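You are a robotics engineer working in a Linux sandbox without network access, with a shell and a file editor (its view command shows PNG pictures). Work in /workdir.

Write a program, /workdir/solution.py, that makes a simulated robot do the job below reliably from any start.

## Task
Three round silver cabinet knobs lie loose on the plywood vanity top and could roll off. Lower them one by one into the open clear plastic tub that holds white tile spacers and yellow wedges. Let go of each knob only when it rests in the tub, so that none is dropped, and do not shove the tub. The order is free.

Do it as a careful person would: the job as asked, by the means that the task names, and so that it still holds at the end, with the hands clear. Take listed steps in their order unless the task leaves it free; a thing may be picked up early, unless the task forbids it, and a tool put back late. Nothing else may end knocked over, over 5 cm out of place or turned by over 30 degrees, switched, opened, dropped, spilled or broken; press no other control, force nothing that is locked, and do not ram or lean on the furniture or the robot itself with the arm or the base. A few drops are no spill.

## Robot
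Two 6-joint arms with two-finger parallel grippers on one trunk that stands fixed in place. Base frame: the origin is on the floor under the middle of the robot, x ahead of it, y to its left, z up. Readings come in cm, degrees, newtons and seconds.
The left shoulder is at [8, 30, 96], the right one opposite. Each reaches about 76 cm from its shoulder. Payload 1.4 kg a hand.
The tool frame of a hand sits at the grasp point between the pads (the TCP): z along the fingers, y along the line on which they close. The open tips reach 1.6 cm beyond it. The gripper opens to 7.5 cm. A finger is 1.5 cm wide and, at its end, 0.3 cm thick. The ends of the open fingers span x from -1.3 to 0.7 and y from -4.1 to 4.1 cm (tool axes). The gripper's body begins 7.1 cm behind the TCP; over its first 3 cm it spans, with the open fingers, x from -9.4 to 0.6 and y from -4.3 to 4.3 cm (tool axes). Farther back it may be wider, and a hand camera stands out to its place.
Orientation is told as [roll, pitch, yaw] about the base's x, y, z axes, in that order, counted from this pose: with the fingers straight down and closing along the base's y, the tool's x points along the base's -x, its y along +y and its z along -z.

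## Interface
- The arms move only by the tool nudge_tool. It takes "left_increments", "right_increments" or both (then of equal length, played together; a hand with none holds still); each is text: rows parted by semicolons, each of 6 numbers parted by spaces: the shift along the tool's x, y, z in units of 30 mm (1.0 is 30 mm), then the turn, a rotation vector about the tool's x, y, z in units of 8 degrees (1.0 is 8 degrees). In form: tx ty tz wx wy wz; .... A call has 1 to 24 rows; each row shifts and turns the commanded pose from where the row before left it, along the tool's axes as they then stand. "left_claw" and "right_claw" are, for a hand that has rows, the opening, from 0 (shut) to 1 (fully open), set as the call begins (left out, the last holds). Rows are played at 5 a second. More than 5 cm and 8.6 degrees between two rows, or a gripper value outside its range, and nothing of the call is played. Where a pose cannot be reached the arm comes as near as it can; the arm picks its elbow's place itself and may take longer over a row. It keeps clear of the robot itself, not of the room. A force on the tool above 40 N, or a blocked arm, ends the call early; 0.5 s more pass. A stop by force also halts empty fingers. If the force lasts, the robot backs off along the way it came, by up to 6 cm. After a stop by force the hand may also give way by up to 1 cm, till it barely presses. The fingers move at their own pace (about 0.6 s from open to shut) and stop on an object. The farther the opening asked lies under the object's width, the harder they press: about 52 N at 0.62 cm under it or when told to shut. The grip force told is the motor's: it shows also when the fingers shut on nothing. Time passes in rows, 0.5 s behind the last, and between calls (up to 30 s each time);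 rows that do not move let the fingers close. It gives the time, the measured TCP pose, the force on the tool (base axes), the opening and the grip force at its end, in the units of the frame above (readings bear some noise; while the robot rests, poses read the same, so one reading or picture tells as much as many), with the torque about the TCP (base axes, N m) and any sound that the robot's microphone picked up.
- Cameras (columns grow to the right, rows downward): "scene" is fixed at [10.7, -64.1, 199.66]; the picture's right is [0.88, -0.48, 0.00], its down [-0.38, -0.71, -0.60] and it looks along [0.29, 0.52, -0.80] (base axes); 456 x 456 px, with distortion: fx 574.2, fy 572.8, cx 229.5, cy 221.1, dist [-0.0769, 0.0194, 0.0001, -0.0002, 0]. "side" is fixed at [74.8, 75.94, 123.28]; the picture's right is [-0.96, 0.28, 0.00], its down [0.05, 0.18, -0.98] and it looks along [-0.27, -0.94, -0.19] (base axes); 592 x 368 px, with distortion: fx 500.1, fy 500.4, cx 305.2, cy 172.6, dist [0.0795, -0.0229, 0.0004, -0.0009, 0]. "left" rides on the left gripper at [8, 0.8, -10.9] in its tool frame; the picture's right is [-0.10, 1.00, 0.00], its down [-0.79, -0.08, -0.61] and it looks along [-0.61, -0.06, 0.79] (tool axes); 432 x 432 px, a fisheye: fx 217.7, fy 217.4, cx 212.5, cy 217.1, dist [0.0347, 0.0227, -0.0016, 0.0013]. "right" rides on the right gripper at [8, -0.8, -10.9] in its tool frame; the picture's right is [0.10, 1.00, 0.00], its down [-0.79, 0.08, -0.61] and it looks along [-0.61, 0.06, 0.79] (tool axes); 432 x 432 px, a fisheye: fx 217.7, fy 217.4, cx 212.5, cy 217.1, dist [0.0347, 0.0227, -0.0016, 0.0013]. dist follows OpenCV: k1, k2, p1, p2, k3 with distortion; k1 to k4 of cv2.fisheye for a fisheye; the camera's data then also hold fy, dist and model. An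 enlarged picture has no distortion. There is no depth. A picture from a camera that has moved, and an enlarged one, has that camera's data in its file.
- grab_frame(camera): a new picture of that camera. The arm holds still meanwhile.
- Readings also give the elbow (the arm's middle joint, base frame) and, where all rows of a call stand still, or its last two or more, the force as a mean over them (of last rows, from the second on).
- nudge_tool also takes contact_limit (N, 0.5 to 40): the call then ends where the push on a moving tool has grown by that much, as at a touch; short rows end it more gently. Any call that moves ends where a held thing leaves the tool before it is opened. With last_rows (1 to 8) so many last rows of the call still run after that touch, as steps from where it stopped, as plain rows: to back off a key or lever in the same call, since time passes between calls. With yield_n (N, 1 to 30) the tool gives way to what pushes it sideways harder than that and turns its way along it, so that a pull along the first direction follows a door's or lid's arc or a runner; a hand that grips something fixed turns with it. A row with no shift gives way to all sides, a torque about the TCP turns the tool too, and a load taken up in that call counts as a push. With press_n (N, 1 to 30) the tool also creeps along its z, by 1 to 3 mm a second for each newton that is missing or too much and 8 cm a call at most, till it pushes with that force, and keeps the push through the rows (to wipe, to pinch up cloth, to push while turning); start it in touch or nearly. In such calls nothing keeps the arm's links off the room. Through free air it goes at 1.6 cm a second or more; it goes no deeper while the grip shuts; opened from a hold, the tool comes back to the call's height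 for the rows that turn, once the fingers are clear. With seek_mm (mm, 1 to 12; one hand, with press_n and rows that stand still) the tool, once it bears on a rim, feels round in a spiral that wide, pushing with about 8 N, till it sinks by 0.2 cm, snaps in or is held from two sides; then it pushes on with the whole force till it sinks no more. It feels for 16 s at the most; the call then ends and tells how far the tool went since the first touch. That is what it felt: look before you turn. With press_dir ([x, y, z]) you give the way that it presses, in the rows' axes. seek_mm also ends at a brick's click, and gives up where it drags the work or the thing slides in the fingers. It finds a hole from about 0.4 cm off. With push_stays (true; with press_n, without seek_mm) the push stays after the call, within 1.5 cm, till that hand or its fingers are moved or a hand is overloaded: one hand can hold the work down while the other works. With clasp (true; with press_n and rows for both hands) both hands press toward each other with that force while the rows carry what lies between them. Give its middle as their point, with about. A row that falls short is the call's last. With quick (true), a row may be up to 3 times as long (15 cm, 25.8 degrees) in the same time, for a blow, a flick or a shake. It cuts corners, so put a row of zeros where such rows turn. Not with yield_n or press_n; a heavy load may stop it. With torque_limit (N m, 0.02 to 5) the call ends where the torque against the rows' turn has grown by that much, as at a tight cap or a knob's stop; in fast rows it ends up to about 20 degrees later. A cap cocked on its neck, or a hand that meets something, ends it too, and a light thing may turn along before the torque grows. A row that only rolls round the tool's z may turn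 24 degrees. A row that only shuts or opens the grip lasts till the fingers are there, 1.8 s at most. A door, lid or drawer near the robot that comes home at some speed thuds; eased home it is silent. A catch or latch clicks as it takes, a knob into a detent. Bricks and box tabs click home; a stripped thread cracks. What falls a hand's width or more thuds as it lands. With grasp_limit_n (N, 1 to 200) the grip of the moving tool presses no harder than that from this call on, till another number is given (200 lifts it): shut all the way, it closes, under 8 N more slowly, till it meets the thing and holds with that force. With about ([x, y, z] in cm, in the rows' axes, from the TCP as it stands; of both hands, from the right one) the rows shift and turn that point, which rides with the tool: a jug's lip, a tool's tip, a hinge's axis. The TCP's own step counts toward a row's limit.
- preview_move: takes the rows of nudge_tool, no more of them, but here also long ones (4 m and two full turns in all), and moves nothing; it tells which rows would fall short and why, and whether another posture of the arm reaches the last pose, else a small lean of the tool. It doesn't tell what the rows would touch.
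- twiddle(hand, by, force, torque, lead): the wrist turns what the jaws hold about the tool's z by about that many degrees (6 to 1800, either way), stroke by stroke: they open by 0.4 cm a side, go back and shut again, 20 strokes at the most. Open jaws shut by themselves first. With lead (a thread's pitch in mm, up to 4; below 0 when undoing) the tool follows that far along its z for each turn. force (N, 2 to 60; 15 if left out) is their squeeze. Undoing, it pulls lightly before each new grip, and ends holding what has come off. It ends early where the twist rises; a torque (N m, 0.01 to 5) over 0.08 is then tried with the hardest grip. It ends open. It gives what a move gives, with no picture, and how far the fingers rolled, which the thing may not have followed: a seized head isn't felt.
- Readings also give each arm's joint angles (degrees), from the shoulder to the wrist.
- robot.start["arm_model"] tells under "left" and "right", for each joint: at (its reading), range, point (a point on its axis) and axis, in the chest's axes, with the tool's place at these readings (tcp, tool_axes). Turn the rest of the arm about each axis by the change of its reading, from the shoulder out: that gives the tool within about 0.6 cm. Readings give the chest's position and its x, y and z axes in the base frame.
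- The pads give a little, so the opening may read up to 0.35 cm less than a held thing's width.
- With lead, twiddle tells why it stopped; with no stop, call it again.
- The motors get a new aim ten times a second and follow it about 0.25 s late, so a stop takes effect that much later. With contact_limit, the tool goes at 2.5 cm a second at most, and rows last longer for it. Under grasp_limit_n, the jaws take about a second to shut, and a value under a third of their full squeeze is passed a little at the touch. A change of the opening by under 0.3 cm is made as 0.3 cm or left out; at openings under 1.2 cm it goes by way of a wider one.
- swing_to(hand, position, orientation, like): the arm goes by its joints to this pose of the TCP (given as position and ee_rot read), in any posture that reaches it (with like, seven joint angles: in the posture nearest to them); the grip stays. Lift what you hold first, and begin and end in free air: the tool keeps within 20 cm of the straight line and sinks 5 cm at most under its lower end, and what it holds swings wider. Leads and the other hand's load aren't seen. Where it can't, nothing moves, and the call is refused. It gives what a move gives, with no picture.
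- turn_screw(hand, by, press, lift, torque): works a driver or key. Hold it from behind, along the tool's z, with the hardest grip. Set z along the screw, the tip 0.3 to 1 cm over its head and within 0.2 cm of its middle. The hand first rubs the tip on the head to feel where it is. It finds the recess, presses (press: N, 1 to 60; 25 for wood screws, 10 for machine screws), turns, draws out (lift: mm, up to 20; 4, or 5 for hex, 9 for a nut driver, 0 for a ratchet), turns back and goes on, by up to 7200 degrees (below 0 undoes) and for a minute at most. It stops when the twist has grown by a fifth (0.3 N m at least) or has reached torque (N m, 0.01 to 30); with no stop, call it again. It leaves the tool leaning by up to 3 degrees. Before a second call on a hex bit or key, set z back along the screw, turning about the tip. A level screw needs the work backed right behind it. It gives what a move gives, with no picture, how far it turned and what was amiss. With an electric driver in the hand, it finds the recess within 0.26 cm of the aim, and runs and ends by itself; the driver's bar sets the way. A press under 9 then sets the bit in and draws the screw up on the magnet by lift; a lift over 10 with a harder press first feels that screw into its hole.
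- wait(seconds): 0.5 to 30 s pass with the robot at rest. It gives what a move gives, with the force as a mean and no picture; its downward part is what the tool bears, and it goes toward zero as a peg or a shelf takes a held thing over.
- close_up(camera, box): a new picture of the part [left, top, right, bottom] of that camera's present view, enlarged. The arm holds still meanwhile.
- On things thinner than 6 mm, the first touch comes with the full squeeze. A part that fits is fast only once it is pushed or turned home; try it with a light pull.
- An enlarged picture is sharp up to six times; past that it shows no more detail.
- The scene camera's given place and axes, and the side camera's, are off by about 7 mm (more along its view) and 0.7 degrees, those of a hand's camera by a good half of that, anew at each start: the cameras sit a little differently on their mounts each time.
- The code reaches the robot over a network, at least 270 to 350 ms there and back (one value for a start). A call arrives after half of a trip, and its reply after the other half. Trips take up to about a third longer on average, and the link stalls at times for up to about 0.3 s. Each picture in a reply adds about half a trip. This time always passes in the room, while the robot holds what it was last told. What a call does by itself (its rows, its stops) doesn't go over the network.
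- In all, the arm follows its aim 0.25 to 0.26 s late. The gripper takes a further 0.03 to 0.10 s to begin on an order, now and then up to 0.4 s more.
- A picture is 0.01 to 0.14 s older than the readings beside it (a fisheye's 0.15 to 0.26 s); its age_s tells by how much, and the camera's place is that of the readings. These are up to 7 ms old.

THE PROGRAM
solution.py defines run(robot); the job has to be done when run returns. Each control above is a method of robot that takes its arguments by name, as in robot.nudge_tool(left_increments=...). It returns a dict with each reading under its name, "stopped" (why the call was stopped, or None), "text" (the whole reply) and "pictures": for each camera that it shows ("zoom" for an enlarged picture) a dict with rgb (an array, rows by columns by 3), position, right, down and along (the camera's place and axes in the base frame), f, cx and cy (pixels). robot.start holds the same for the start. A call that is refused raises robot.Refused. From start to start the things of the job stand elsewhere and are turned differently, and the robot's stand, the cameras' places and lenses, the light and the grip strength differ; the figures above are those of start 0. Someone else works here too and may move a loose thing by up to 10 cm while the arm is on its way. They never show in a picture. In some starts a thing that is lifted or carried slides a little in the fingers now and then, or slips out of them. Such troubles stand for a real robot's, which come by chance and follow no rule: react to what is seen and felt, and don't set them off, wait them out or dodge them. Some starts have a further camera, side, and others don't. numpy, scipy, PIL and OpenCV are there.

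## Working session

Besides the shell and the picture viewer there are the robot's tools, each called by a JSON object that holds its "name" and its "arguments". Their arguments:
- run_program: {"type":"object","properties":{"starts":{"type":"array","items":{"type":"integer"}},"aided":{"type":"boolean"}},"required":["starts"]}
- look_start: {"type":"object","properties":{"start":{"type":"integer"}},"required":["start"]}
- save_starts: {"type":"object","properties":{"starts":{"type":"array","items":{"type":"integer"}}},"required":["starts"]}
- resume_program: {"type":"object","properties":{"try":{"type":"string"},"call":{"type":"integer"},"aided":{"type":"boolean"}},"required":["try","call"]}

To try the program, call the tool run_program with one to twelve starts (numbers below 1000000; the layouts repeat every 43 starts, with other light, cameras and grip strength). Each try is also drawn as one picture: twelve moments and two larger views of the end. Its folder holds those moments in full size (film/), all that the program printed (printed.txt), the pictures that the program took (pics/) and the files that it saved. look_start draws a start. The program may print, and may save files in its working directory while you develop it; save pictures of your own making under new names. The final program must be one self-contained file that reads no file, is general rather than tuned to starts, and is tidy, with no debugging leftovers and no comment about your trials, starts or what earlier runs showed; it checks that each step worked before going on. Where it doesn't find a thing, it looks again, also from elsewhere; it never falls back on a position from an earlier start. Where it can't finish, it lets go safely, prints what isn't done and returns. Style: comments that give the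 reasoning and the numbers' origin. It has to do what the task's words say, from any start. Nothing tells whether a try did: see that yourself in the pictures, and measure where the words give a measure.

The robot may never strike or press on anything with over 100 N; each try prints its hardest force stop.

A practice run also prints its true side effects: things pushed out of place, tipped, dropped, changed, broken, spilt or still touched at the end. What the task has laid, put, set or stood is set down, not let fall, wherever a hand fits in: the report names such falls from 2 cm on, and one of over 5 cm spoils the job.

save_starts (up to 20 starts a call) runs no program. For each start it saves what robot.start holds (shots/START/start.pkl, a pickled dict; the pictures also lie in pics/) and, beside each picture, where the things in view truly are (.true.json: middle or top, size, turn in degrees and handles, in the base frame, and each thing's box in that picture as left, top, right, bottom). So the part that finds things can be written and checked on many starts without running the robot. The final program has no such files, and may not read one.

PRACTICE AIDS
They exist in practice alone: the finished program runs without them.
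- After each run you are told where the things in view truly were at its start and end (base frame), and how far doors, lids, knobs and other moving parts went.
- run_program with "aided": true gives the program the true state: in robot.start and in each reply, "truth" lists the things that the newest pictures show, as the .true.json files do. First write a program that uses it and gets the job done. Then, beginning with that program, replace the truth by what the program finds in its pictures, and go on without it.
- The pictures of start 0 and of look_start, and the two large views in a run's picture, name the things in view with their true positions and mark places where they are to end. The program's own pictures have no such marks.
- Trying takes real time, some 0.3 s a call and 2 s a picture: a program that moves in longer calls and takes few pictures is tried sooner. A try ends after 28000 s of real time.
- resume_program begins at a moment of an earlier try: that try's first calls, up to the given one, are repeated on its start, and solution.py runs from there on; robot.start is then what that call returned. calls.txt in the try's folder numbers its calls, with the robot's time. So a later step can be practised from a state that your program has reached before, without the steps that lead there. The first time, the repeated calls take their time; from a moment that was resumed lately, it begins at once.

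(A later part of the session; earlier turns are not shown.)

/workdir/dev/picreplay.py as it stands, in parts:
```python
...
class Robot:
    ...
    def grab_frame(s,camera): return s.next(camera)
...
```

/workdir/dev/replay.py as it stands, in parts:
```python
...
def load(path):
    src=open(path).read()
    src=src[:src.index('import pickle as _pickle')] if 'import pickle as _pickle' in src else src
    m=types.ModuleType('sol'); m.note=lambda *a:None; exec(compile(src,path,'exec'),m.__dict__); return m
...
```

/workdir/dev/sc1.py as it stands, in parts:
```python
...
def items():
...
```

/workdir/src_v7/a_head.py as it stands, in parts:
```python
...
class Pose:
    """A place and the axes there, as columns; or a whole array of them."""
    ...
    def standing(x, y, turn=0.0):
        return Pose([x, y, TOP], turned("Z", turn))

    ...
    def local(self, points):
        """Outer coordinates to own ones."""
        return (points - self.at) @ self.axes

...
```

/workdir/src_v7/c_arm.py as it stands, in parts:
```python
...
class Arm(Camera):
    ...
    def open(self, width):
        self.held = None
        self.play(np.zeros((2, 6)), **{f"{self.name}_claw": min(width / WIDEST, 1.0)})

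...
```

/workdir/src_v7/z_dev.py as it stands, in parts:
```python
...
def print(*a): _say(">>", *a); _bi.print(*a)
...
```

View /workdir/v/a.png

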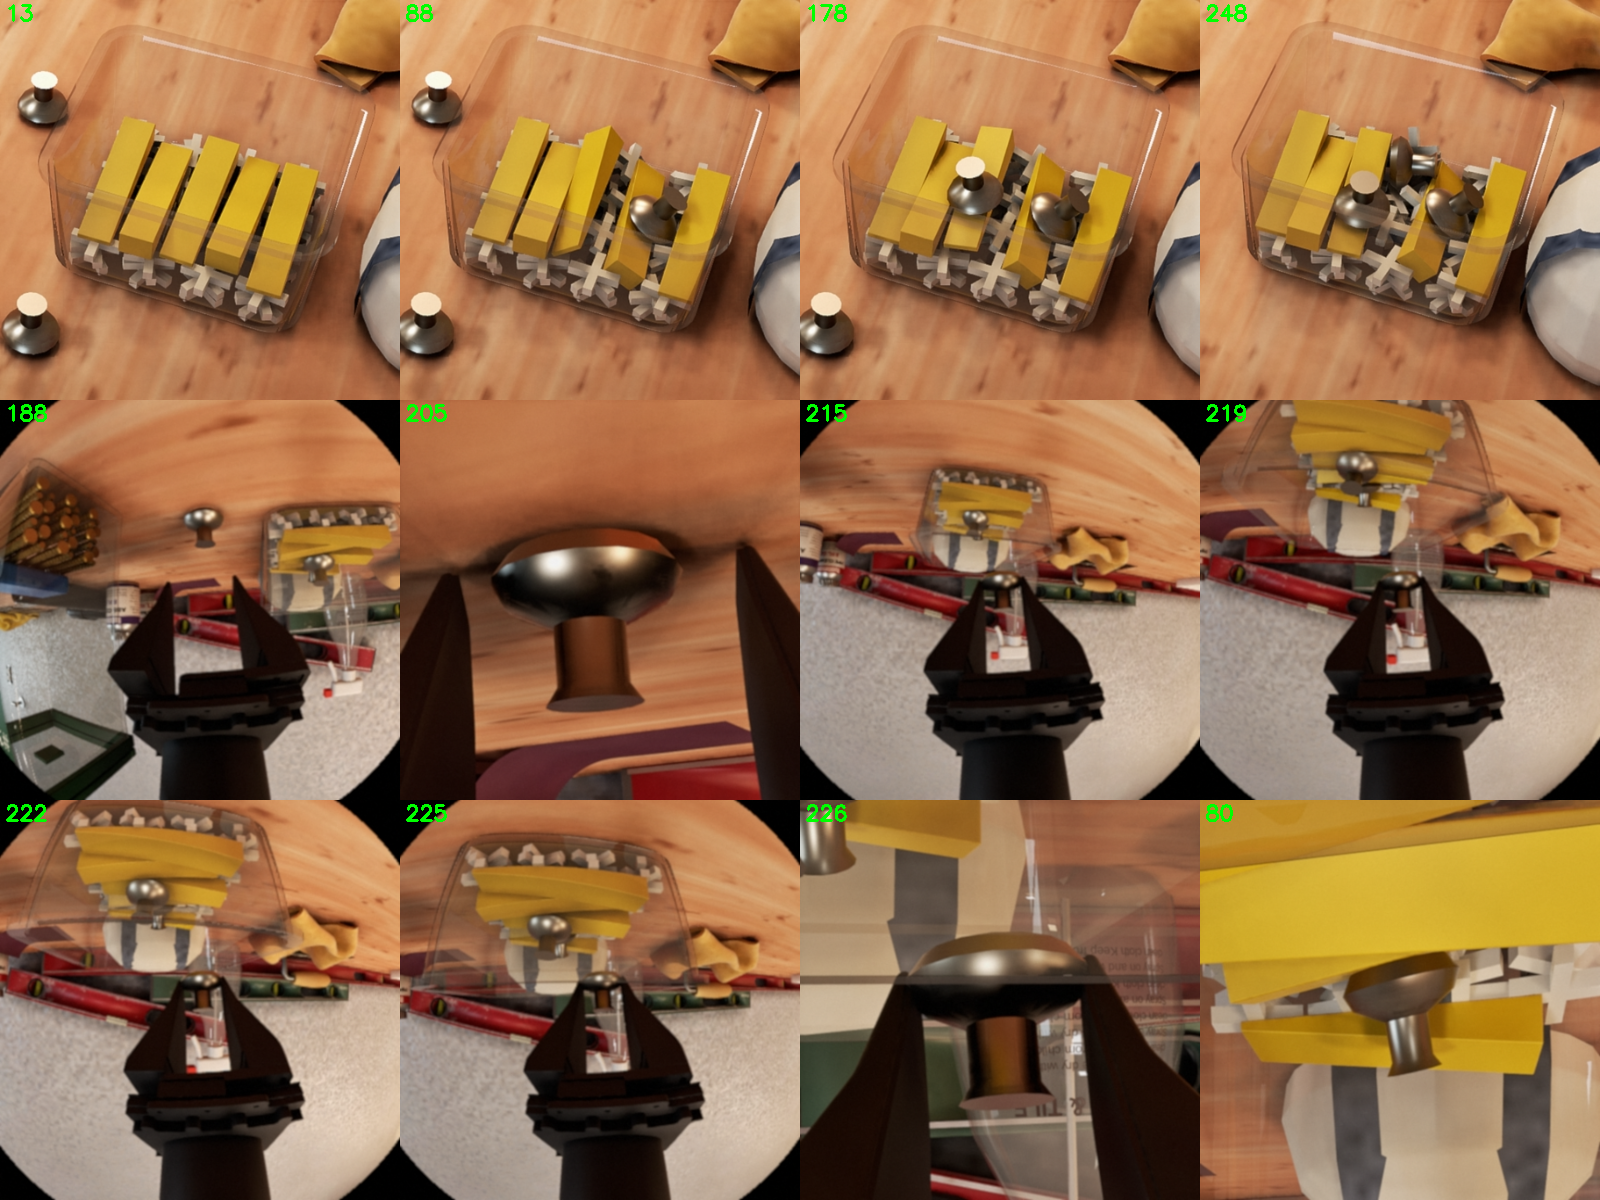

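```bash
cd /workdir && sed -n 25,62p src/a_head.py && cat > dev/sup.py <<'E'
import sys; sys.path.insert(0,'/workdir/dev')
from lib import *
import collections
acc=collections.defaultdict(list)
for d in sorted(glob.glob('/workdir/runs/05[34]*')):
    L=pickle.load(open(d+'/log.pkl','rb')); P=None
    for e in L:
        if e[0]=='note':
            if e[1]=='lower': break
            continue
        T=e[-1].get('truth') or []
        tt=[t for t in T if 'tub' in t['name']]
        if tt: P=Pose.standing(*tt[0]['centre'][:2],tt[0]['yaw']); Y=tt[0]['yaw']
        if P is None: continue
        for t in T:
            if 'spacer' in t['name'] or 'wedge' in t['name']:
                p=P.local(np.array(t['centre'])); acc[t['name']].append([*p,(t['yaw']-Y)%360,t['tilt'],*t['size']])
for n,v in acc.items():
    v=np.array(v); used=np.zeros(len(v),bool); print(n)
    out=[]
    for i in range(len(v)):
        if used[i]: continue
        m=(np.linalg.norm(v[:,:2]-v[i,:2],axis=1)<0.6)&(abs(v[:,2]-v[i,2])<0.25)&~used; used|=m
        out.append((*np.median(v[m],axis=0),m.sum()))
    for o in sorted(out,key=lambda o:(round(o[2]*2),o[1])): print('  %5.2f %5.2f %5.2f yaw %4.0f tilt %2.0f size %.1f %.1f %.1f n%d'%o)
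E
OMP_NUM_THREADS=1 python dev/sup.py
```

```text
TIP = np.array([0.7, 0.0, 1.6])  # from the TCP to between the fingers' lowest corners: a hand's pose is told there
WIDEST = 7.5  # the gripper's full opening

KNOB_COUNT = 3
TOP = 89.6  # height of the vanity; the hand camera corrects the arm's idea of it at every knob
WORK_AREA = ((30.0, 80.0), (-45.0, 55.0))  # x and y of the part of the top that the arms can reach

# The things' measured shapes. A knob is a turned part: (radius, height) from its face to its stem.
KNOB_PROFILE = np.array([(1.35, 0), (1.58, 0.4), (1.38, 0.8), (0.595, 1.2), (0.595, 2.2), (0.79, 2.5)])
KNOB_MIDDLE = np.array([0.0, 0.0, 0.9])
KNOB_RIM = np.array([0.0, 0.0, 0.4])  # the middle of its widest ring
KNOB_WAIST = np.array([0.0, 0.0, 1.25])  # halfway between its flat ends
KNOB_WIDTH = 3.16
KNOB_SLANTS = (0, 110.6, 180)  # of its axis when it rests on its face, on its side and on its stem
KNOB_RADIUS = 1.65  # of a ball about its middle that stands in for it as an obstacle
TUB_HALF = np.array([6.5, 7.25])  # inside the rim; x runs along the wedges
TUB_HEIGHT = 7.8
TUB_WALL = 0.25
TUB_LIP = 0.8  # width of the lip, wall included
TUB_DRAFT = 0.08  # the walls lean out by so much per cm
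TUB_CORNER = 1.7  # radius
SPACER_TOP = 1.9  # the wedges lie on the spacers, this high over the vanity
WEDGE_HALF = np.array([4.5, 0.95])
WEDGE_ENDS = (0.25, 1.4)  # thickness at the thin and at the thick end
WEDGES = ((-0.45, -4.82, 0), (0.37, -2.4, 178), (0.0, 0.0, -2), (-0.37, 2.4, 180), (-0.25, 4.8, 1))  # x, y, turn
BOX_HALF = np.array([5.2, 4.3])  # the screw box's green lid
BOX_HEIGHT = 17.6


# ---------------------------------------------------------------------------------------- geometry


def unit(v):
    return v / np.linalg.norm(v, axis=-1, keepdims=True)


def dot(a, b):
    return np.sum(a * b, axis=-1)
tile spacer
   1.47 -4.80  0.60 yaw  345 tilt  0 size 2.8 2.8 0.5 n204
  -4.43 -4.70  0.60 yaw  331 tilt  0 size 2.8 2.8 0.5 n285
  -1.50 -4.70  0.60 yaw  341 tilt  0 size 2.8 2.8 0.5 n300
   4.45 -4.61  0.60 yaw  331 tilt  0 size 2.8 2.8 0.5 n193
   4.40 -1.65  0.60 yaw  325 tilt  0 size 2.8 2.8 0.5 n127
  -1.52 -1.65  0.60 yaw  347 tilt  0 size 2.8 2.8 0.5 n17
   1.43 -1.52  0.60 yaw  324 tilt  0 size 2.8 2.8 0.5 n2
  -4.45 -1.50  0.60 yaw  322 tilt  0 size 2.8 2.8 0.5 n399
  -4.40  1.61  0.60 yaw  339 tilt  0 size 2.8 2.8 0.5 n398
   4.38  1.62  0.60 yaw   16 tilt  0 size 2.8 2.8 0.5 n134
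  -1.51  4.68  0.60 yaw   27 tilt  0 size 2.8 2.8 0.5 n289
  -4.43  4.74  0.60 yaw   39 tilt  0 size 2.8 2.8 0.5 n442
   4.41  4.76  0.60 yaw   18 tilt  0 size 2.8 2.8 0.5 n95
   1.50  4.76  0.60 yaw  322 tilt  0 size 2.8 2.8 0.5 n267
  -1.50 -4.80  1.10 yaw  319 tilt  0 size 2.8 2.8 0.5 n355
   4.42 -4.70  1.10 yaw  336 tilt  0 size 2.8 2.8 0.5 n217
   1.49 -4.70  1.10 yaw   14 tilt  0 size 2.8 2.8 0.5 n203
  -4.40 -4.70  1.10 yaw   26 tilt  0 size 2.8 2.8 0.5 n316
   1.48 -1.64  1.10 yaw   15 tilt  0 size 2.8 2.8 0.5 n10
   4.44 -1.56  1.10 yaw   34 tilt  0 size 2.8 2.8 0.5 n195
  -1.45 -1.53  1.10 yaw   34 tilt  0 size 2.8 2.8 0.5 n23
  -4.45 -1.50  1.10 yaw  326 tilt  0 size 2.8 2.8 0.5 n478
   1.47  1.55  1.10 yaw   40 tilt  0 size 2.8 2.8 0.5 n35
  -1.50  1.60  1.10 yaw   39 tilt  0 size 2.8 2.8 0.5 n4
   4.38  1.62  1.10 yaw   23 tilt  0 size 2.8 2.8 0.5 n206
  -4.40  1.62  1.10 yaw   22 tilt  0 size 2.8 2.8 0.5 n412
   1.48  4.66  1.10 yaw   13 tilt  0 size 2.8 2.8 0.5 n148
  -4.36  4.70  1.10 yaw   22 tilt  0 size 2.8 2.8 0.5 n500
  -1.45  4.75  1.10 yaw   38 tilt  0 size 2.8 2.8 0.5 n334
   4.41  4.76  1.10 yaw  338 tilt  0 size 2.8 2.8 0.5 n146
   4.38 -4.80  1.60 yaw    3 tilt  0 size 2.8 2.8 0.5 n259
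  -1.50 -4.70  1.60 yaw    4 tilt  0 size 2.8 2.8 0.5 n366
   1.50 -4.70  1.60 yaw    6 tilt  0 size 2.8 2.8 0.5 n278
  -4.43 -4.70  1.60 yaw  352 tilt  0 size 2.8 2.8 0.5 n363
  -4.49 -1.65  1.60 yaw  355 tilt  0 size 2.8 2.8 0.5 n511
   4.40 -1.65  1.60 yaw    0 tilt  0 size 2.8 2.8 0.5 n278
   1.50 -1.60  1.60 yaw  357 tilt  0 size 2.8 2.8 0.5 n73
  -1.50 -1.55  1.60 yaw  354 tilt  0 size 2.8 2.8 0.5 n191
   4.43  1.49  1.60 yaw    8 tilt  0 size 2.8 2.8 0.5 n280
   1.50  1.51  1.60 yaw    1 tilt  0 size 2.8 2.8 0.5 n82
  -1.44  1.59  1.60 yaw    1 tilt  0 size 2.8 2.8 0.5 n53
  -4.40  1.62  1.60 yaw   12 tilt  0 size 2.8 2.8 0.5 n515
  -4.37  4.66  1.60 yaw    0 tilt  0 size 2.8 2.8 0.5 n543
   1.46  4.75  1.60 yaw    8 tilt  0 size 2.8 2.8 0.5 n293
  -1.43  4.78  1.60 yaw    2 tilt  0 size 2.8 2.8 0.5 n380
   4.34  4.79  1.60 yaw   12 tilt  0 size 2.8 2.8 0.5 n191
levelling wedge
  -0.40 -4.80  2.60 yaw    0 tilt  0 size 9.0 1.9 1.4 n426
   0.40 -2.40  2.60 yaw  179 tilt  0 size 9.0 1.9 1.4 n348
   0.00  0.00  2.60 yaw  358 tilt  0 size 9.0 1.9 1.4 n237
  -0.38  2.40  2.60 yaw  180 tilt  0 size 9.0 1.9 1.4 n441
  -0.25  4.80  2.60 yaw    1 tilt  0 size 9.0 1.9 1.4 n543
```

```bash
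cd /workdir && sed -n 55,68p runs/055_start32/calls.txt && cat > dev/peek.py <<'E'
import numpy as np
def run(robot):
    s=robot.start
    print('tcp',s['left_position'],s['left_ee_rot'],s['left_gripper_width'],s['left_force'])
    T={}
    for cam in ('scene','left','side'):
        try: r=robot.grab_frame(camera=cam)
        except Exception: continue
        for t in r['truth']:
            if 'wedge' in t['name'] or 'knob' in t['name'] or 'tub' in t['name'] or ('spacer' in t['name'] and t['tilt']>4): T[(t['name'][-6:],*np.round(t['centre'],0))]=(t['centre'],t['tilt'])
    for k,v in sorted(T.items()): print(k[0],*v,end='; ')
E
cp dev/peek.py solution.py
```

```text
55 84.3 s close_up
56 86.1 s nudge_tool
57 87.3 s nudge_tool
58 88.7 s nudge_tool
59 89.8 s nudge_tool
60 90.9 s nudge_tool
61 92.0 s nudge_tool
62 93.1 s nudge_tool
63 94.5 s nudge_tool
64 97.4 s nudge_tool
65 98.7 s nudge_tool
66 99.0 s close_up
67 102.5 s nudge_tool
68 103.7 s nudge_tool
```

{"name": "resume_program", "arguments": {"try": "055_start32", "call": 62, "aided": true}}

```text
start 32: the program ran to its end; ended at 95 s after 3 calls; force stops 0; side effects: knob is still touched; picture: runs/056_start32/film.png
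truly, at the start (base frame, cm): cabinet knob middle [50.2, 27.8, 90.8], turned 114.0 degrees; clear plastic tub middle [61.2, 6.5, 93.5], turned 90.0 degrees; cabinet knob middle [55.0, -4.3, 90.8], turned 94.0 degrees; cabinet knob middle [49.7, 12.7, 90.8], turned -107.0 degrees; construction screw middle [45.9, -14.5, 90.4], turned -88.0 degrees; construction screw middle [45.9, -14.5, 91.2], turned 92.0 degrees; construction screw middle [45.9, -14.5, 92.0], turned -88.0 degrees; construction screw middle [45.9, -14.5, 92.8], turned 91.0 degrees; construction screw middle [47.0, -15.1, 90.4], turned 92.0 degrees; construction screw middle [47.0, -15.1, 91.2], turned -88.0 degrees; construction screw middle [45.9, -14.5, 93.6], turned -88.0 degrees; construction screw middle [47.0, -15.1, 92.0], turned 92.0 degrees; construction screw middle [47.0, -15.1, 92.8], turned -88.0 degrees; construction screw middle [47.0, -15.1, 93.6], turned 91.0 degrees; bit holder middle [48.6, -16.5, 94.7], turned -88.0 degrees; construction screw middle [48.0, -14.4, 90.4], turned -89.0 degrees
truly, at the end (base frame, cm): cabinet knob middle [63.7, 6.6, 93.8], turned 112.0 degrees; clear plastic tub middle [61.2, 6.5, 93.5], turned 90.0 degrees; cabinet knob middle [55.0, -4.3, 90.8], turned 94.0 degrees; cabinet knob middle [49.7, 12.7, 90.8], turned -107.0 degrees; levelling wedge middle [63.8, 6.8, 92.2], turned -91.0 degrees; levelling wedge middle [61.2, 6.5, 92.2], turned 88.0 degrees; levelling wedge middle [66.1, 6.1, 92.2], turned 92.0 degrees; levelling wedge middle [58.8, 6.1, 92.2], turned -89.0 degrees; tile spacer middle [62.8, 10.9, 91.2], turned 90.0 degrees; tile spacer middle [62.8, 2.0, 91.2], turned 86.0 degrees; tile spacer middle [62.8, 10.9, 90.7],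 turned 124.0 degrees; tile spacer middle [62.7, 2.1, 90.7], turned 57.0 degrees; tile spacer middle [62.8, 10.9, 90.2], turned 55.0 degrees; tile spacer middle [66.0, 10.9, 91.2], turned 93.0 degrees; tile spacer middle [66.0, 2.0, 91.2], turned 83.0 degrees; tile spacer middle [65.9, 10.9, 90.7], turned 65.0 degrees
tcp [63.61, 6.91, 93.55] [2.6, -45.4, -4.6] 2.84 [4.5, -3.0, 2.2]
 wedge [58.8, 6.1, 92.2] 0;  wedge [61.2, 6.5, 92.2] 0;  wedge [63.8, 6.8, 92.2] 0;  wedge [66.1, 6.1, 92.2] 0; ic tub [61.2, 6.5, 93.5] 0; t knob [49.7, 12.7, 90.8] 0; t knob [55.0, -4.3, 90.8] 0; t knob [63.7, 6.6, 93.8] 7;
```

{"name": "resume_program", "arguments": {"try": "055_start32", "call": 63, "aided": true}}

```text
start 32: the program ran to its end; ended at 96 s after 3 calls; force stops 0; side effects: wedge is still touched; picture: runs/057_start32/film.png
truly, at the start (base frame, cm): cabinet knob middle [50.2, 27.8, 90.8], turned 114.0 degrees; clear plastic tub middle [61.2, 6.5, 93.5], turned 90.0 degrees; cabinet knob middle [55.0, -4.3, 90.8], turned 94.0 degrees; cabinet knob middle [49.7, 12.7, 90.8], turned -107.0 degrees; construction screw middle [45.9, -14.5, 90.4], turned -88.0 degrees; construction screw middle [45.9, -14.5, 91.2], turned 92.0 degrees; construction screw middle [45.9, -14.5, 92.0], turned -88.0 degrees; construction screw middle [45.9, -14.5, 92.8], turned 91.0 degrees; construction screw middle [47.0, -15.1, 90.4], turned 92.0 degrees; construction screw middle [47.0, -15.1, 91.2], turned -88.0 degrees; construction screw middle [45.9, -14.5, 93.6], turned -88.0 degrees; construction screw middle [47.0, -15.1, 92.0], turned 92.0 degrees; construction screw middle [47.0, -15.1, 92.8], turned -88.0 degrees; construction screw middle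 [47.0, -15.1, 93.6], turned 91.0 degrees; bit holder middle [48.6, -16.5, 94.7], turned -88.0 degrees; construction screw middle [48.0, -14.4, 90.4], turned -89.0 degrees
truly, at the end (base frame, cm): cabinet knob middle [63.8, 6.6, 93.6], turned 115.0 degrees; clear plastic tub middle [61.2, 6.5, 93.5], turned 90.0 degrees; cabinet knob middle [55.0, -4.3, 90.8], turned 94.0 degrees; cabinet knob middle [49.7, 12.7, 90.8], turned -107.0 degrees; levelling wedge middle [63.6, 6.7, 92.2], turned -90.0 degrees; levelling wedge middle [61.1, 6.5, 92.3], turned 88.0 degrees; levelling wedge middle [66.2, 5.9, 92.4], turned 89.0 degrees; levelling wedge middle [58.8, 6.1, 92.2], turned -89.0 degrees; tile spacer middle [62.8, 10.9, 91.2], turned 90.0 degrees; tile spacer middle [62.8, 2.0, 91.2], turned 85.0 degrees; tile spacer middle [62.8, 10.9, 90.7], turned 124.0 degrees; tile spacer middle [62.7, 2.0, 90.7], turned 56.0 degrees; tile spacer middle [62.8, 10.9, 90.2], turned 55.0 degrees; tile spacer middle [66.0, 10.9, 91.2], turned 93.0 degrees; tile spacer middle [66.0, 2.0, 91.2], turned 83.0 degrees; tile spacer middle [65.9, 10.9, 90.7], turned 65.0 degrees
tcp [63.79, 6.82, 93.48] [2.3, -46.0, -4.4] 3.84 [3.4, -2.3, 1.3]
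 wedge [58.8, 6.1, 92.2] 0;  wedge [61.1, 6.5, 92.3] 4;  wedge [63.6, 6.7, 92.2] 6;  wedge [66.2, 6.0, 92.4] 11; ic tub [61.2, 6.5, 93.5] 0; t knob [49.7, 12.7, 90.8] 0; t knob [55.0, -4.3, 90.8] 0; t knob [63.8, 6.6, 93.6] 9;
```

```bash
cd /workdir && grep -n "def get_clear" -A22 src/e_job.py; grep -n "def rise" -A14 src/e_job.py; grep -n "def hand_balls" -B22 -A28 src/c_arm.py
```

```text
105:    def get_clear(self, arm):
106-        in_tub = self.room.inside_tub(arm.hand.at) > -2.5 and arm.hand.at[2] > TOP + 1
107-        self.rise(arm, TUB_HEIGHT + RIM_HOVER if in_tub else PICK_HOVER)
108-
109-    def go_back(self, arm):
110-        """Carry the held knob to above where it came from."""
111-        if np.linalg.norm((arm.hand.at - self.origin.at)[:2]) > 3:
112-            self.get_clear(arm)
113-            self.travel(arm, self.origin)
114-
115-    def withdraw(self, arm):
116-        """Take the arm home. A knob that it still holds is first put down where it came from, or else right below."""
117-        for may_carry in (True, True, False):
118-            try:
119-                if arm.held is not None and may_carry:
120-                    self.go_back(arm)
121-                if arm.held is not None:
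122-                    self.set_back(arm)
123-                if self.room.box is not None and np.linalg.norm(arm.hand.at - arm.home.at) > 6:
124-                    self.get_clear(arm)
125-                    self.travel(arm, arm.home)
126-                return
127-            except Setback as setback:
97:    def rise(self, arm, height):
98-        """Up, and away from a wall next to them, until the fingers and their load are so high over the vanity."""
99-        bottom = arm.hand.at[2] if arm.held is None else min(arm.hand.at[2], lowest_point(arm.hand @ arm.held))
100-        if bottom < TOP + height - 0.5:
101-            goal = arm.linkage.raised(arm.hand, TOP + height - bottom).moved(self.room.berth(arm.hand.at))
102-            arm.move(goal)
103-            arm.settle(goal.at, 0.8)
104-
105-    def get_clear(self, arm):
106-        in_tub = self.room.inside_tub(arm.hand.at) > -2.5 and arm.hand.at[2] > TOP + 1
107-        self.rise(arm, TUB_HEIGHT + RIM_HOVER if in_tub else PICK_HOVER)
108-
109-    def go_back(self, arm):
110-        """Carry the held knob to above where it came from."""
111-        if np.linalg.norm((arm.hand.at - self.origin.at)[:2]) > 3:
59-        points = [hinge - back * along(lift + bend) for back in (0, 4, 8, 12, 16)]
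60-        points += [wrist - 4 * link, wrist - 6 * swing_axis, wrist - 6 * swing_axis - 3 * link]
61-        return np.degrees(angles) * self.signs + self.zero, upper + fore - span, np.stack(points, axis=1)
62-
63-    def raised(self, hands, lift):
64-        """The poses lifted by the shoulder alone. Near full stretch a truly upright path would swing
65-        three joints by degrees for each centimetre, and their unequal lags make the hand jump."""
66-        ahead = unit((hands.place(self.wrist) - self.base) * [1, 1, 0])
67-        pivot = (self.base + self.shoulder[0] * ahead) * [1, 1, 0] + self.shoulder[1] * UP
68-        out, up = dot(hands.at - pivot, ahead), hands.at[..., 2] - self.shoulder[1]
69-        angle = np.arcsin(np.clip((up + lift) / np.hypot(out, up), -1, 1)) - np.arctan2(up, out)
70-        return Pose(pivot, spun(np.cross(ahead, UP) * angle[..., None])) @ hands.moved(-pivot)
71-
72-    def within_stretch(self, hands):
73-        """The poses, leaning by up to 4 degrees more where the arm would else be too short."""
74-        axes = hands.axes.copy()
75-        for _ in range(8):
76-            short = self.solve(Pose(hands.at, axes))[1] < 0.15
77-            axes[short] = axes[short] @ turned("Y", -0.5)
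78-        return Pose(hands.at, axes)
79-
80-
81:def hand_balls(opening, held=None):
82-    """The hand and its load as rows of x, y, z and radius, from the robot's description and pictures."""
83-    z = np.linspace(0, -8.7, 13)
84-    near = np.interp(-z, [0, 2.9, 6.1, 8.7], [0, 0.25, 0.9, -0.1])
85-    far = np.interp(-z, [0, 4.1, 6.6], [-1.12, -4.9, -9.7])
86-    inner = np.full_like(z, opening / 2)
87-    outer = inner + np.interp(-z, [0, 2, 6.6], [0.3, 0.57, 2.2])
88-    edges = ((near, inner), (near, outer), (far, outer))
89-    fingers = [np.c_[x, side * y, z, 0 * z] for side in (1, -1) for x, y in edges]
90-    corners = list(itertools.product([-0.1], [-4.3, 0, 4.3], [-8.7, -9.7, -10.7, -11.7], [0]))
91-    body = list(itertools.product([-8.7, -5.2, -1.7], [-2.9, 0, 2.9], [-10.2], [1.6]))
92-    motor = [(-5.1, 0, z, 3) for z in (-12.6, -15.1, -17.6)]
93-    camera = [(x, 0, -13.7, 0.8) for x in (-0.7, 0.8, 2.3, 3.8, 5.3)] + [(7.7, y, -12.9, 1.6) for y in (-0.8, 0.8)]
94-    load = [] if held is None else [[*held.place(KNOB_MIDDLE), KNOB_RADIUS]]
95-    return np.vstack(fingers + [corners, body, motor, camera] + load)
96-
97-
98-class Camera:
99-    """One of the robot's cameras, as it stands."""
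100-
101-    def __init__(self, robot, name):
102-        self.robot, self.name = robot, name
103-        self.lens = robot.start["pictures"][name]
104-
105-    def take(self, shot):
106-        return View(shot())
107-
108-    def whole_view(self):
109-        return View(self.lens)
```

```bash
cd /workdir && cat > dev/rel.py <<'E'
import numpy as np
from scipy.spatial.transform import Rotation as R
HAND='left'
def show(robot,tag,s):
    T={}
    for cam in ('scene',HAND,'side'):
        try: r=robot.grab_frame(camera=cam)
        except Exception: continue
        for t in r['truth']:
            if 'wedge' in t['name'] or ('knob' in t['name'] and t['centre'][2]>91.5): T[(t['name'][-5:],*np.round(t['centre'],0))]=(t['centre'],t['tilt'])
    print(tag,s[HAND+'_position'],s[HAND+'_ee_rot'][1],'|',' '.join('%s%s%s'%(k[0][0],*v) for k,v in sorted(T.items())))
def go(robot,s,ups,**kw):
    A=R.from_euler('xyz',s[HAND+'_ee_rot'],degrees=True).as_matrix()@np.diag([-1,1,-1])
    rows=';'.join('%.4f %.4f %.4f 0 0 0'%tuple(A[2]*u/3) for u in ups)
    if 'claw' in kw: kw[HAND+'_claw']=kw.pop('claw')
    return robot.nudge_tool(**{HAND+'_increments':rows},**kw)
def run(robot):
    s=robot.start
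    STEPS
E
mkv(){ sed "s/STEPS/$1/" dev/rel.py > solution.py; }; mkv "s=go(robot,s,[0,0,0],claw=3.8\/7.5); show(robot,'open',s); s=robot.wait(seconds=3); show(robot,'wait',s); s=go(robot,s,[0.5]*3); show(robot,'up1.5',s); s=go(robot,s,[1]*5); show(robot,'up',s)"; tail -3 solution.py; grep -n "def open" -A10 src/c_arm.py;  grep -n "def move" -A22 src/c_arm.py
```

```text
def run(robot):
    s=robot.start
    s=go(robot,s,[0,0,0],claw=3.8/7.5); show(robot,'open',s); s=robot.wait(seconds=3); show(robot,'wait',s); s=go(robot,s,[0.5]*3); show(robot,'up1.5',s); s=go(robot,s,[1]*5); show(robot,'up',s)
223:    def open(self, width):
224-        self.held = None
225-        self.play(np.zeros((2, 6)), **{f"{self.name}_claw": min(width / WIDEST, 1.0)})
226-
227-    def shut(self, force):
228-        self.play(np.zeros((3, 6)), grasp_limit_n=force, **{f"{self.name}_claw": 0.0})
229-
230-    def take(self, shot):
231-        """A picture is up to 0.26 s older than its camera's place, so it counts only once the arm rests."""
232-        for _ in range(4):
233-            picture, before = shot(), self.reading
205:    def move(self, hand, step=1.0):
206-        """The command keeps its lead: upwards against the sag, and on short ways against friction too."""
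207-        short = np.linalg.norm((hand.at - self.hand.at)[:2]) < 3
208-        command = self.as_read(hand).moved(short * self.lead * [1, 1, 0])
209-        self.drive(self.linkage.raised(command, max(self.lead[2], 0)), step)
210-
211-    def shift(self, change):
212-        self.drive(self.linkage.raised(self.command.moved(change * [1, 1, 0]), change[2]), 0.5)
213-
214-    def settle(self, point, tolerance):
215-        """The soft joints stop short of the command, so lead it on until the hand is at the point."""
216-        for _ in range(5):
217-            error = point - self.hand.at
218-            # More than 2.5 cm of lead is no longer friction and sag: something is in the way.
219-            if np.linalg.norm(error) < tolerance or np.linalg.norm(self.lead + 0.8 * error) > 2.5:
220-                break
221-            self.shift(0.8 * error)
222-
223-    def open(self, width):
224-        self.held = None
225-        self.play(np.zeros((2, 6)), **{f"{self.name}_claw": min(width / WIDEST, 1.0)})
226-
227-    def shut(self, force):
```

{"name": "resume_program", "arguments": {"try": "055_start32", "call": 62, "aided": true}}

```text
start 32: the program ran to its end; ended at 107 s after 16 calls; force stops 0; side effects: none; picture: runs/058_start32/film.png
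truly, at the start (base frame, cm): cabinet knob middle [50.2, 27.8, 90.8], turned 114.0 degrees; clear plastic tub middle [61.2, 6.5, 93.5], turned 90.0 degrees; cabinet knob middle [55.0, -4.3, 90.8], turned 94.0 degrees; cabinet knob middle [49.7, 12.7, 90.8], turned -107.0 degrees; construction screw middle [45.9, -14.5, 90.4], turned -88.0 degrees; construction screw middle [45.9, -14.5, 91.2], turned 92.0 degrees; construction screw middle [45.9, -14.5, 92.0], turned -88.0 degrees; construction screw middle [45.9, -14.5, 92.8], turned 91.0 degrees; construction screw middle [47.0, -15.1, 90.4], turned 92.0 degrees; construction screw middle [47.0, -15.1, 91.2], turned -88.0 degrees; construction screw middle [45.9, -14.5, 93.6], turned -88.0 degrees; construction screw middle [47.0, -15.1, 92.0], turned 92.0 degrees; construction screw middle [47.0, -15.1, 92.8], turned -88.0 degrees; construction screw middle [47.0, -15.1, 93.6], turned 91.0 degrees; bit holder middle [48.6, -16.5, 94.7], turned -88.0 degrees; construction screw middle [48.0, -14.4, 90.4], turned -89.0 degrees
truly, at the end (base frame, cm): cabinet knob middle [63.6, 6.6, 93.6], turned 114.0 degrees; clear plastic tub middle [61.2, 6.5, 93.5], turned 90.0 degrees; cabinet knob middle [55.0, -4.3, 90.8], turned 94.0 degrees; cabinet knob middle [49.7, 12.7, 90.8], turned -107.0 degrees; levelling wedge middle [63.5, 6.7, 92.2], turned -90.0 degrees; levelling wedge middle [61.1, 6.5, 92.2], turned 87.0 degrees; levelling wedge middle [66.4, 5.9, 92.2], turned 88.0 degrees; levelling wedge middle [58.8, 6.1, 92.2], turned -89.0 degrees; tile spacer middle [62.8, 10.9, 91.2], turned 90.0 degrees; tile spacer middle [62.8, 10.9, 90.7], turned 124.0 degrees; tile spacer middle [62.8, 2.0, 91.2],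 turned 86.0 degrees; tile spacer middle [59.7, 10.9, 91.2], turned 98.0 degrees; tile spacer middle [62.8, 10.9, 90.2], turned 55.0 degrees; tile spacer middle [66.0, 10.9, 91.2], turned 93.0 degrees; tile spacer middle [62.6, 2.0, 90.7], turned 57.0 degrees; tile spacer middle [59.6, 10.9, 90.7], turned 113.0 degrees
open [63.8, 6.83, 93.48] -46.0 |  [63.8, 6.6, 93.6]9 w[58.8, 6.1, 92.2]0 w[61.1, 6.5, 92.3]4 w[63.6, 6.7, 92.2]6 w[66.2, 6.0, 92.4]11
wait [63.8, 6.84, 93.47] -46.0 |  [63.9, 6.6, 93.6]9 w[58.8, 6.1, 92.2]0 w[61.0, 6.5, 92.3]10 w[63.6, 6.7, 92.1]6 w[66.2, 5.9, 92.4]11
up1.5 [63.65, 6.96, 94.88] -45.5 |  [63.6, 6.6, 93.6]7 w[58.8, 6.1, 92.2]0 w[61.1, 6.5, 92.2]0 w[63.5, 6.7, 92.2]0 w[66.4, 5.9, 92.2]0
up [63.3, 7.08, 95.26] -43.1 |  [63.6, 6.6, 93.6]7 w[58.8, 6.1, 92.2]0 w[61.1, 6.5, 92.2]0 w[63.5, 6.7, 92.2]0 w[66.4, 5.9, 92.2]0
```

```bash
cd /workdir && mkv(){ sed "s/STEPS/$1/" dev/rel.py > solution.py; }; mkv "s=go(robot,s,[0.8,0]); show(robot,'ease',s); s=go(robot,s,[0,0],claw=3.8\/7.5); show(robot,'open',s); s=go(robot,s,[0.5]*3); show(robot,'up1.5',s)"
```

```text
(no output)
```

{"name": "resume_program", "arguments": {"try": "055_start32", "call": 62, "aided": true}}

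```text
start 32: the program ran to its end; ended at 102 s after 12 calls; force stops 0; side effects: none; picture: runs/059_start32/film.png
truly, at the start (base frame, cm): cabinet knob middle [50.2, 27.8, 90.8], turned 114.0 degrees; clear plastic tub middle [61.2, 6.5, 93.5], turned 90.0 degrees; cabinet knob middle [55.0, -4.3, 90.8], turned 94.0 degrees; cabinet knob middle [49.7, 12.7, 90.8], turned -107.0 degrees; construction screw middle [45.9, -14.5, 90.4], turned -88.0 degrees; construction screw middle [45.9, -14.5, 91.2], turned 92.0 degrees; construction screw middle [45.9, -14.5, 92.0], turned -88.0 degrees; construction screw middle [45.9, -14.5, 92.8], turned 91.0 degrees; construction screw middle [47.0, -15.1, 90.4], turned 92.0 degrees; construction screw middle [47.0, -15.1, 91.2], turned -88.0 degrees; construction screw middle [45.9, -14.5, 93.6], turned -88.0 degrees; construction screw middle [47.0, -15.1, 92.0], turned 92.0 degrees; construction screw middle [47.0, -15.1, 92.8], turned -88.0 degrees; construction screw middle [47.0, -15.1, 93.6], turned 91.0 degrees; bit holder middle [48.6, -16.5, 94.7], turned -88.0 degrees; construction screw middle [48.0, -14.4, 90.4], turned -89.0 degrees
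truly, at the end (base frame, cm): cabinet knob middle [63.6, 7.0, 93.6], turned 111.0 degrees; clear plastic tub middle [61.2, 6.5, 93.5], turned 90.0 degrees; cabinet knob middle [55.0, -4.3, 90.8], turned 94.0 degrees; cabinet knob middle [49.7, 12.7, 90.8], turned -107.0 degrees; levelling wedge middle [63.8, 6.9, 92.2], turned -92.0 degrees; levelling wedge middle [60.9, 6.5, 92.2], turned 88.0 degrees; tile spacer middle [62.8, 8.0, 91.2], turned 87.0 degrees; levelling wedge middle [66.1, 6.1, 92.2], turned 92.0 degrees; tile spacer middle [62.8, 5.0, 90.7], turned 124.0 degrees; levelling wedge middle [58.8, 6.1, 92.2], turned -89.0 degrees; tile spacer middle [62.8, 10.9, 91.2], turned 90.0 degrees; tile spacer middle [62.8, 2.0, 91.2], turned 85.0 degrees; tile spacer middle [62.8, 10.9, 90.7], turned 124.0 degrees; tile spacer middle [66.0, 10.9, 91.2], turned 93.0 degrees; tile spacer middle [62.7, 2.1, 90.7], turned 57.0 degrees; tile spacer middle [62.8, 10.9, 90.2], turned 55.0 degrees
ease [63.42, 7.02, 93.59] -44.7 |  [63.4, 6.7, 93.8]7 w[58.8, 6.1, 92.2]0 w[61.2, 6.5, 92.2]0 w[63.8, 6.8, 92.2]0 w[66.1, 6.1, 92.2]0
open [63.49, 6.99, 93.93] -45.0 |  [63.6, 7.0, 93.6]7 w[58.8, 6.1, 92.2]0 w[60.9, 6.5, 92.2]0 w[63.8, 6.9, 92.2]0 w[66.1, 6.1, 92.2]0
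up1.5 [63.6, 6.91, 95.58] -45.4 |  [63.6, 7.0, 93.6]7 w[58.8, 6.1, 92.2]0 w[60.9, 6.5, 92.2]0 w[63.8, 6.9, 92.2]0 w[66.1, 6.1, 92.2]0
```

```bash
cd /workdir && ./mk.sh && sed -n 108,204p src/c_arm.py && sed -n 230,262p src/c_arm.py && head -20 dev/picreplay.py && cat dev/lib.py | head -30
```

```text
1747 ../solution.py
    def whole_view(self):
        return View(self.lens)

    def look(self):
        return self.take(lambda: self.robot.grab_frame(camera=self.name)["pictures"][self.name])

    def close_up(self, point, radius):
        """An enlarged picture of what lies within the radius of the point."""
        view = self.whole_view()
        half = min(radius * view.scale(point), view.size.min() / 2 - 1)
        middle = np.clip(view.project(point), half, view.size - half)
        box = [int(edge) for edge in (*(middle - half), *(middle + half))]
        return self.take(lambda: self.robot.close_up(camera=self.name, box=box)["pictures"]["zoom"])


class Arm(Camera):
    """An arm with its hand camera. Its poses are the motors' readings, corrected by what it has seen."""

    def __init__(self, robot, name):
        super().__init__(robot, name)
        self.linkage = Linkage(robot.start["arm_model"][name], np.array(robot.start["chest position"]))
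        self.offset, self.twist, self.doubt = np.zeros(3), SQUARE, SCENE_DOUBT
        self.read(robot.start)
        self.command = self.reading
        self.told_mount = self.mount = self.reading.inverse() @ View(self.lens).pose
        self.held = None  # the pose in the hand of the knob that it grips
        # At the gate the hand is drawn back from the vanity; at home it is out of the scene camera's way too.
        self.gate, self.home = self.outstretched(15, 23, 6.5, 5), self.outstretched(60, 24, 6.5, 5)

    def outstretched(self, outwards, length, height, tilt):
        heading = outwards * np.sign(self.linkage.base[1])
        x, y, _ = self.linkage.base + turned("Z", heading) @ [length, 0, 0]
        return Pose([x, y, TOP + height], aimed(heading, tilt))

    def read(self, reply):
        axes = Rotation.from_euler("xyz", reply[f"{self.name}_ee_rot"], degrees=True).as_matrix() @ DOWN
        self.reading = Pose(reply[f"{self.name}_position"] + axes @ TIP, axes)
        self.width = reply[f"{self.name}_gripper_width"]

    @property
    def hand(self):
        return Pose(self.reading.at + self.offset, self.reading.axes @ self.twist)

    @property
    def lead(self):
        """How far the command runs ahead of the soft joints."""
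        return self.command.at - self.reading.at

    def as_read(self, hands):
        return Pose(hands.at - self.offset, hands.axes @ self.twist.T)

    def reaches(self, hands, margin=REACH_MARGIN):
        angles, spare, _ = self.linkage.solve(self.as_read(hands))
        low, high = self.linkage.limits
        off_own_arm = np.linalg.norm((hands.at - self.linkage.base)[:, :2], axis=1) > 19
        return off_own_arm & (spare > margin) & np.all((angles > low) & (angles < high), axis=1)

    def balls(self, hands, shape):
        """Middles and radii of balls that cover the hand, given as its shape, and the forearm."""
        links = self.linkage.solve(self.as_read(hands))[2] + self.offset
        return np.hstack([hands.place(shape[:, :3]), links]), np.r_[shape[:, 3], [4.0] * links.shape[1]]

    def play(self, rows, **options):
        text = "; ".join(" ".join(f"{value:.5f}" for value in row) for row in rows)
        try:
            reply = self.robot.nudge_tool(**{f"{self.name}_increments": text}, **options)
        except self.robot.Refused as refusal:
            self.command = self.reading
            raise Setback(f"a move of the {self.name} arm was refused: {refusal}") from refusal
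        self.read(reply)
        cut_short = reply["stopped"] or ("out of reach" in reply["text"] and "out of reach")
        if cut_short:
            self.command = self.reading
        # A knob is 1.6 cm wide at the least, and the pads give 0.35.
        if self.held is not None and (self.width < 0.9 or "left the tool" in str(cut_short)):
            self.held = None
            raise Setback("a knob slipped out of the fingers")
        if cut_short:
            raise Setback(f"the {self.name} arm stopped: {cut_short}")

    def drive(self, command, step):
        """Lead the command along a line, by a step and 4 degrees a row at most.

        Near full stretch a step swings the elbow so far that the joints' unequal lags would take the
        hand off the line, so there the rows are shorter: 2 degrees of the elbow count as a centimetre."""
        fine = self.linkage.within_stretch(self.command.line_to(command, step / 8, 4 / 8))
        bends = np.abs(np.diff(self.linkage.solve(fine)[0][:, 2]))
        progress = np.r_[0, np.cumsum(np.maximum(bends / (2 * step), 1 / 8))]
        line = fine[np.unique(np.searchsorted(progress, np.linspace(0, progress[-1], math.ceil(progress[-1]) + 1)))]
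        tcp = Pose.stack([self.command, *line[1:]]) @ Pose(-TIP, SQUARE)
        back = np.swapaxes(tcp.axes[:-1], 1, 2)
        shifts = (back @ np.diff(tcp.at, axis=0)[..., None])[..., 0]
        turns = Rotation.from_matrix(back @ tcp.axes[1:]).as_rotvec(degrees=True)
        self.command = line[-1]
        for rows in np.array_split(np.c_[shifts / 3, turns / 8], math.ceil(len(turns) / 24)):
            self.play(rows)

    def take(self, shot):
        """A picture is up to 0.26 s older than its camera's place, so it counts only once the arm rests."""
        for _ in range(4):
            picture, before = shot(), self.reading
            self.reading = View(picture).pose @ self.told_mount.inverse()
            if np.linalg.norm(self.reading.at - before.at) < 0.15:
                break
        return View(picture, self.hand @ self.mount)

    def whole_view(self):
        return View(self.lens, self.hand @ self.mount)

    def find_fingers(self):
        """Measure the camera's place against the open fingertips; it is told up to 2 cm wrong."""
        shape = FingerShape(self.close_up(self.hand.place(FingerShape.middle), 5.5))
        fingers = shape.search([self.hand], 1.4, np.arange(0.88, 1.13, 0.02))[0]
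        fingers, quality = shape.fit(fingers, (0.15, 0.1, 0.08), shift=1, tilt=0.01, turn=0.01)
        if quality < 0.4:  # 0.6 with all edges in sight, 0.15 by chance
            return False
        self.mount = fingers.inverse() @ shape.view.pose
        return True

    def learn(self, seen, expected=None):
        """Correct the hand's pose by a thing that rests on the vanity, and give the thing's own pose.

        The thing's height tells the hand's. If it stands, its slant tells the hand's slant. If it is
        expected at a place, the difference is put down to the hand, as far as that is in doubt; but
        a much greater one means that the thing has been moved."""
        if stands(seen):
            upright = spun(0.8 * np.cross(seen.axes[:, 2], UP))  # a part of it is the fit's own noise
            seen = seen.turned_about(self.hand.at, upright)
            self.twist = self.reading.axes.T @ upright @ self.hand.axes
        thing = resting(seen)
"""picreplay.py RUN drop,list fail,list [solution]: replay an unlogged run from its pictures alone"""
import sys, glob, json, pickle, types, os, cv2, numpy as np, math
sys.path.insert(0,'/workdir/dev')
np.set_printoptions(precision=2, suppress=True, linewidth=200)
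run=sys.argv[1]; drop={int(a) for a in sys.argv[2].split(',') if a}; fails=[float(a) for a in sys.argv[3].split(',') if a]
src=''.join(open(f).read() for f in sorted(glob.glob((sys.argv[4] if len(sys.argv)>4 else '/workdir/src_v6')+'/[a-e]_*.py')))
m=types.ModuleType('sol'); exec(compile(src,'sol','exec'),m.__dict__)
def fmt(a):
    if isinstance(a, m.Pose):
        z = a.axes[:, 2]
        if z[2] > 0.9: return "<%s yaw%.0f ax%s>" % (a.at, m.bearing(a.axes[:, 0]), np.degrees(z[:2]).round(1))
        return "<%s h%.0f t%.1f>" % (a.at, m.bearing(z), math.degrees(math.acos(np.clip(-z[2], -1, 1))))
    if isinstance(a, (float, np.floating)): return "%.2f" % a
    return str(a)
m.note=lambda *a: a[0] not in ('via',) and print(R.last,*map(fmt,a))
files=sorted(glob.glob('/workdir/runs/%s/pics/*.png'%run))
def pic(f):
    p=json.load(open(f[:-3]+'json')); p['rgb']=cv2.imread(f)[...,::-1].copy(); return p
start=pickle.load(open(glob.glob('/workdir/shots/0/start.pkl')[0],'rb')); start=dict(start)
start['pictures']={os.path.basename(f)[4:-4]:pic(f) for f in files if os.path.basename(f).startswith('000')}
import glob

for _f in ('a_head','b_vision','c_arm','d_plan'): exec(compile(open(f'/workdir/src/{_f}.py').read(),_f,'exec'))
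from common import *
np.set_printoptions(precision=2,suppress=True,linewidth=200)
def overlay(shape,pose,half=None,size=500,extra=None):
    v=shape.view; P,uv,n=shape.drawn(pose); c=(uv.min(0)+uv.max(0))/2; h=(uv.max(0)-uv.min(0)).max()*0.7 if half is None else half*v.scale(pose.at); k=size/2/h
    M=np.array([[k,0,size/2-k*c[0]],[0,k,size/2-k*c[1]]]); im=cv2.warpAffine(v.rgb.astype(np.uint8),M,(size,size),flags=cv2.INTER_CUBIC)
    for u,m in zip((uv-c)*k+size/2,n):
        cv2.circle(im,tuple(int(round(x)) for x in u),2,(0,255,0),-1); cv2.line(im,tuple(int(round(x)) for x in u),tuple(int(round(x)) for x in u+5*m),(0,0,255),1)
    if extra is not None:
        for u in (v.project(extra)-c)*k+size/2: cv2.circle(im,tuple(int(round(x)) for x in u),1,(255,0,255),-1)
    return im
def rim(pose,inset=0,z=7.8):
    h=TUB_HALF-inset; r=TUB_CORNER-inset; P=[]
    for k,(sx,sy) in enumerate(((1,1),(-1,1),(-1,-1),(1,-1))):
        for a in np.linspace(k*90,k*90+90,6): P.append([(h[0]-r)*sx+r*math.cos(math.radians(a)),(h[1]-r)*sy+r*math.sin(math.radians(a)),z])
    P=np.array(P); Q=np.roll(P,-1,0); out=[]
    for a,b in zip(P,Q): out+=list(np.linspace(a,b,max(2,int(np.linalg.norm(a-b)/0.5))))
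    return pose.place(np.array(out))
```

```bash
cd /workdir && sed -n 262,280p src/c_arm.py; OMP_NUM_THREADS=1 timeout 550 python dev/picreplay.py 055_start32 "" "" /workdir/src_v7 2>&1 | grep -v "candidate\|ways\|pick\|rim\|shut\|lower\|held\| sight left" | cut -c1-190 | tail -60
```

```text
        thing = resting(seen)
        change = UP * (thing.at - seen.at)
        if expected is not None:
            aside = (expected.place(KNOB_MIDDLE) - thing.place(KNOB_MIDDLE)) * [1, 1, 0]
            if np.linalg.norm(aside) < self.doubt + 1:
                aside = limited(aside, self.doubt)
                thing, change, self.doubt = thing.moved(aside), change + aside, 0.0
        self.offset = self.offset + change
        return thing
6 mount left False [0. 0. 0.]
Setback: resync.
Setback: resync.
Setback: resync.
Setback: resync.
Setback: resync.
Setback: resync.
Setback: resync.
Setback: resync.
Setback: resync.
Setback: resync.
Setback: resync.
Setback: resync.
Setback: resync.
Setback: resync.
Setback: resync.
Setback: resync.
Setback: resync.
Setback: resync.
0 of 3 knobs were set down in the tub.
Not done: the tub was not found.
```

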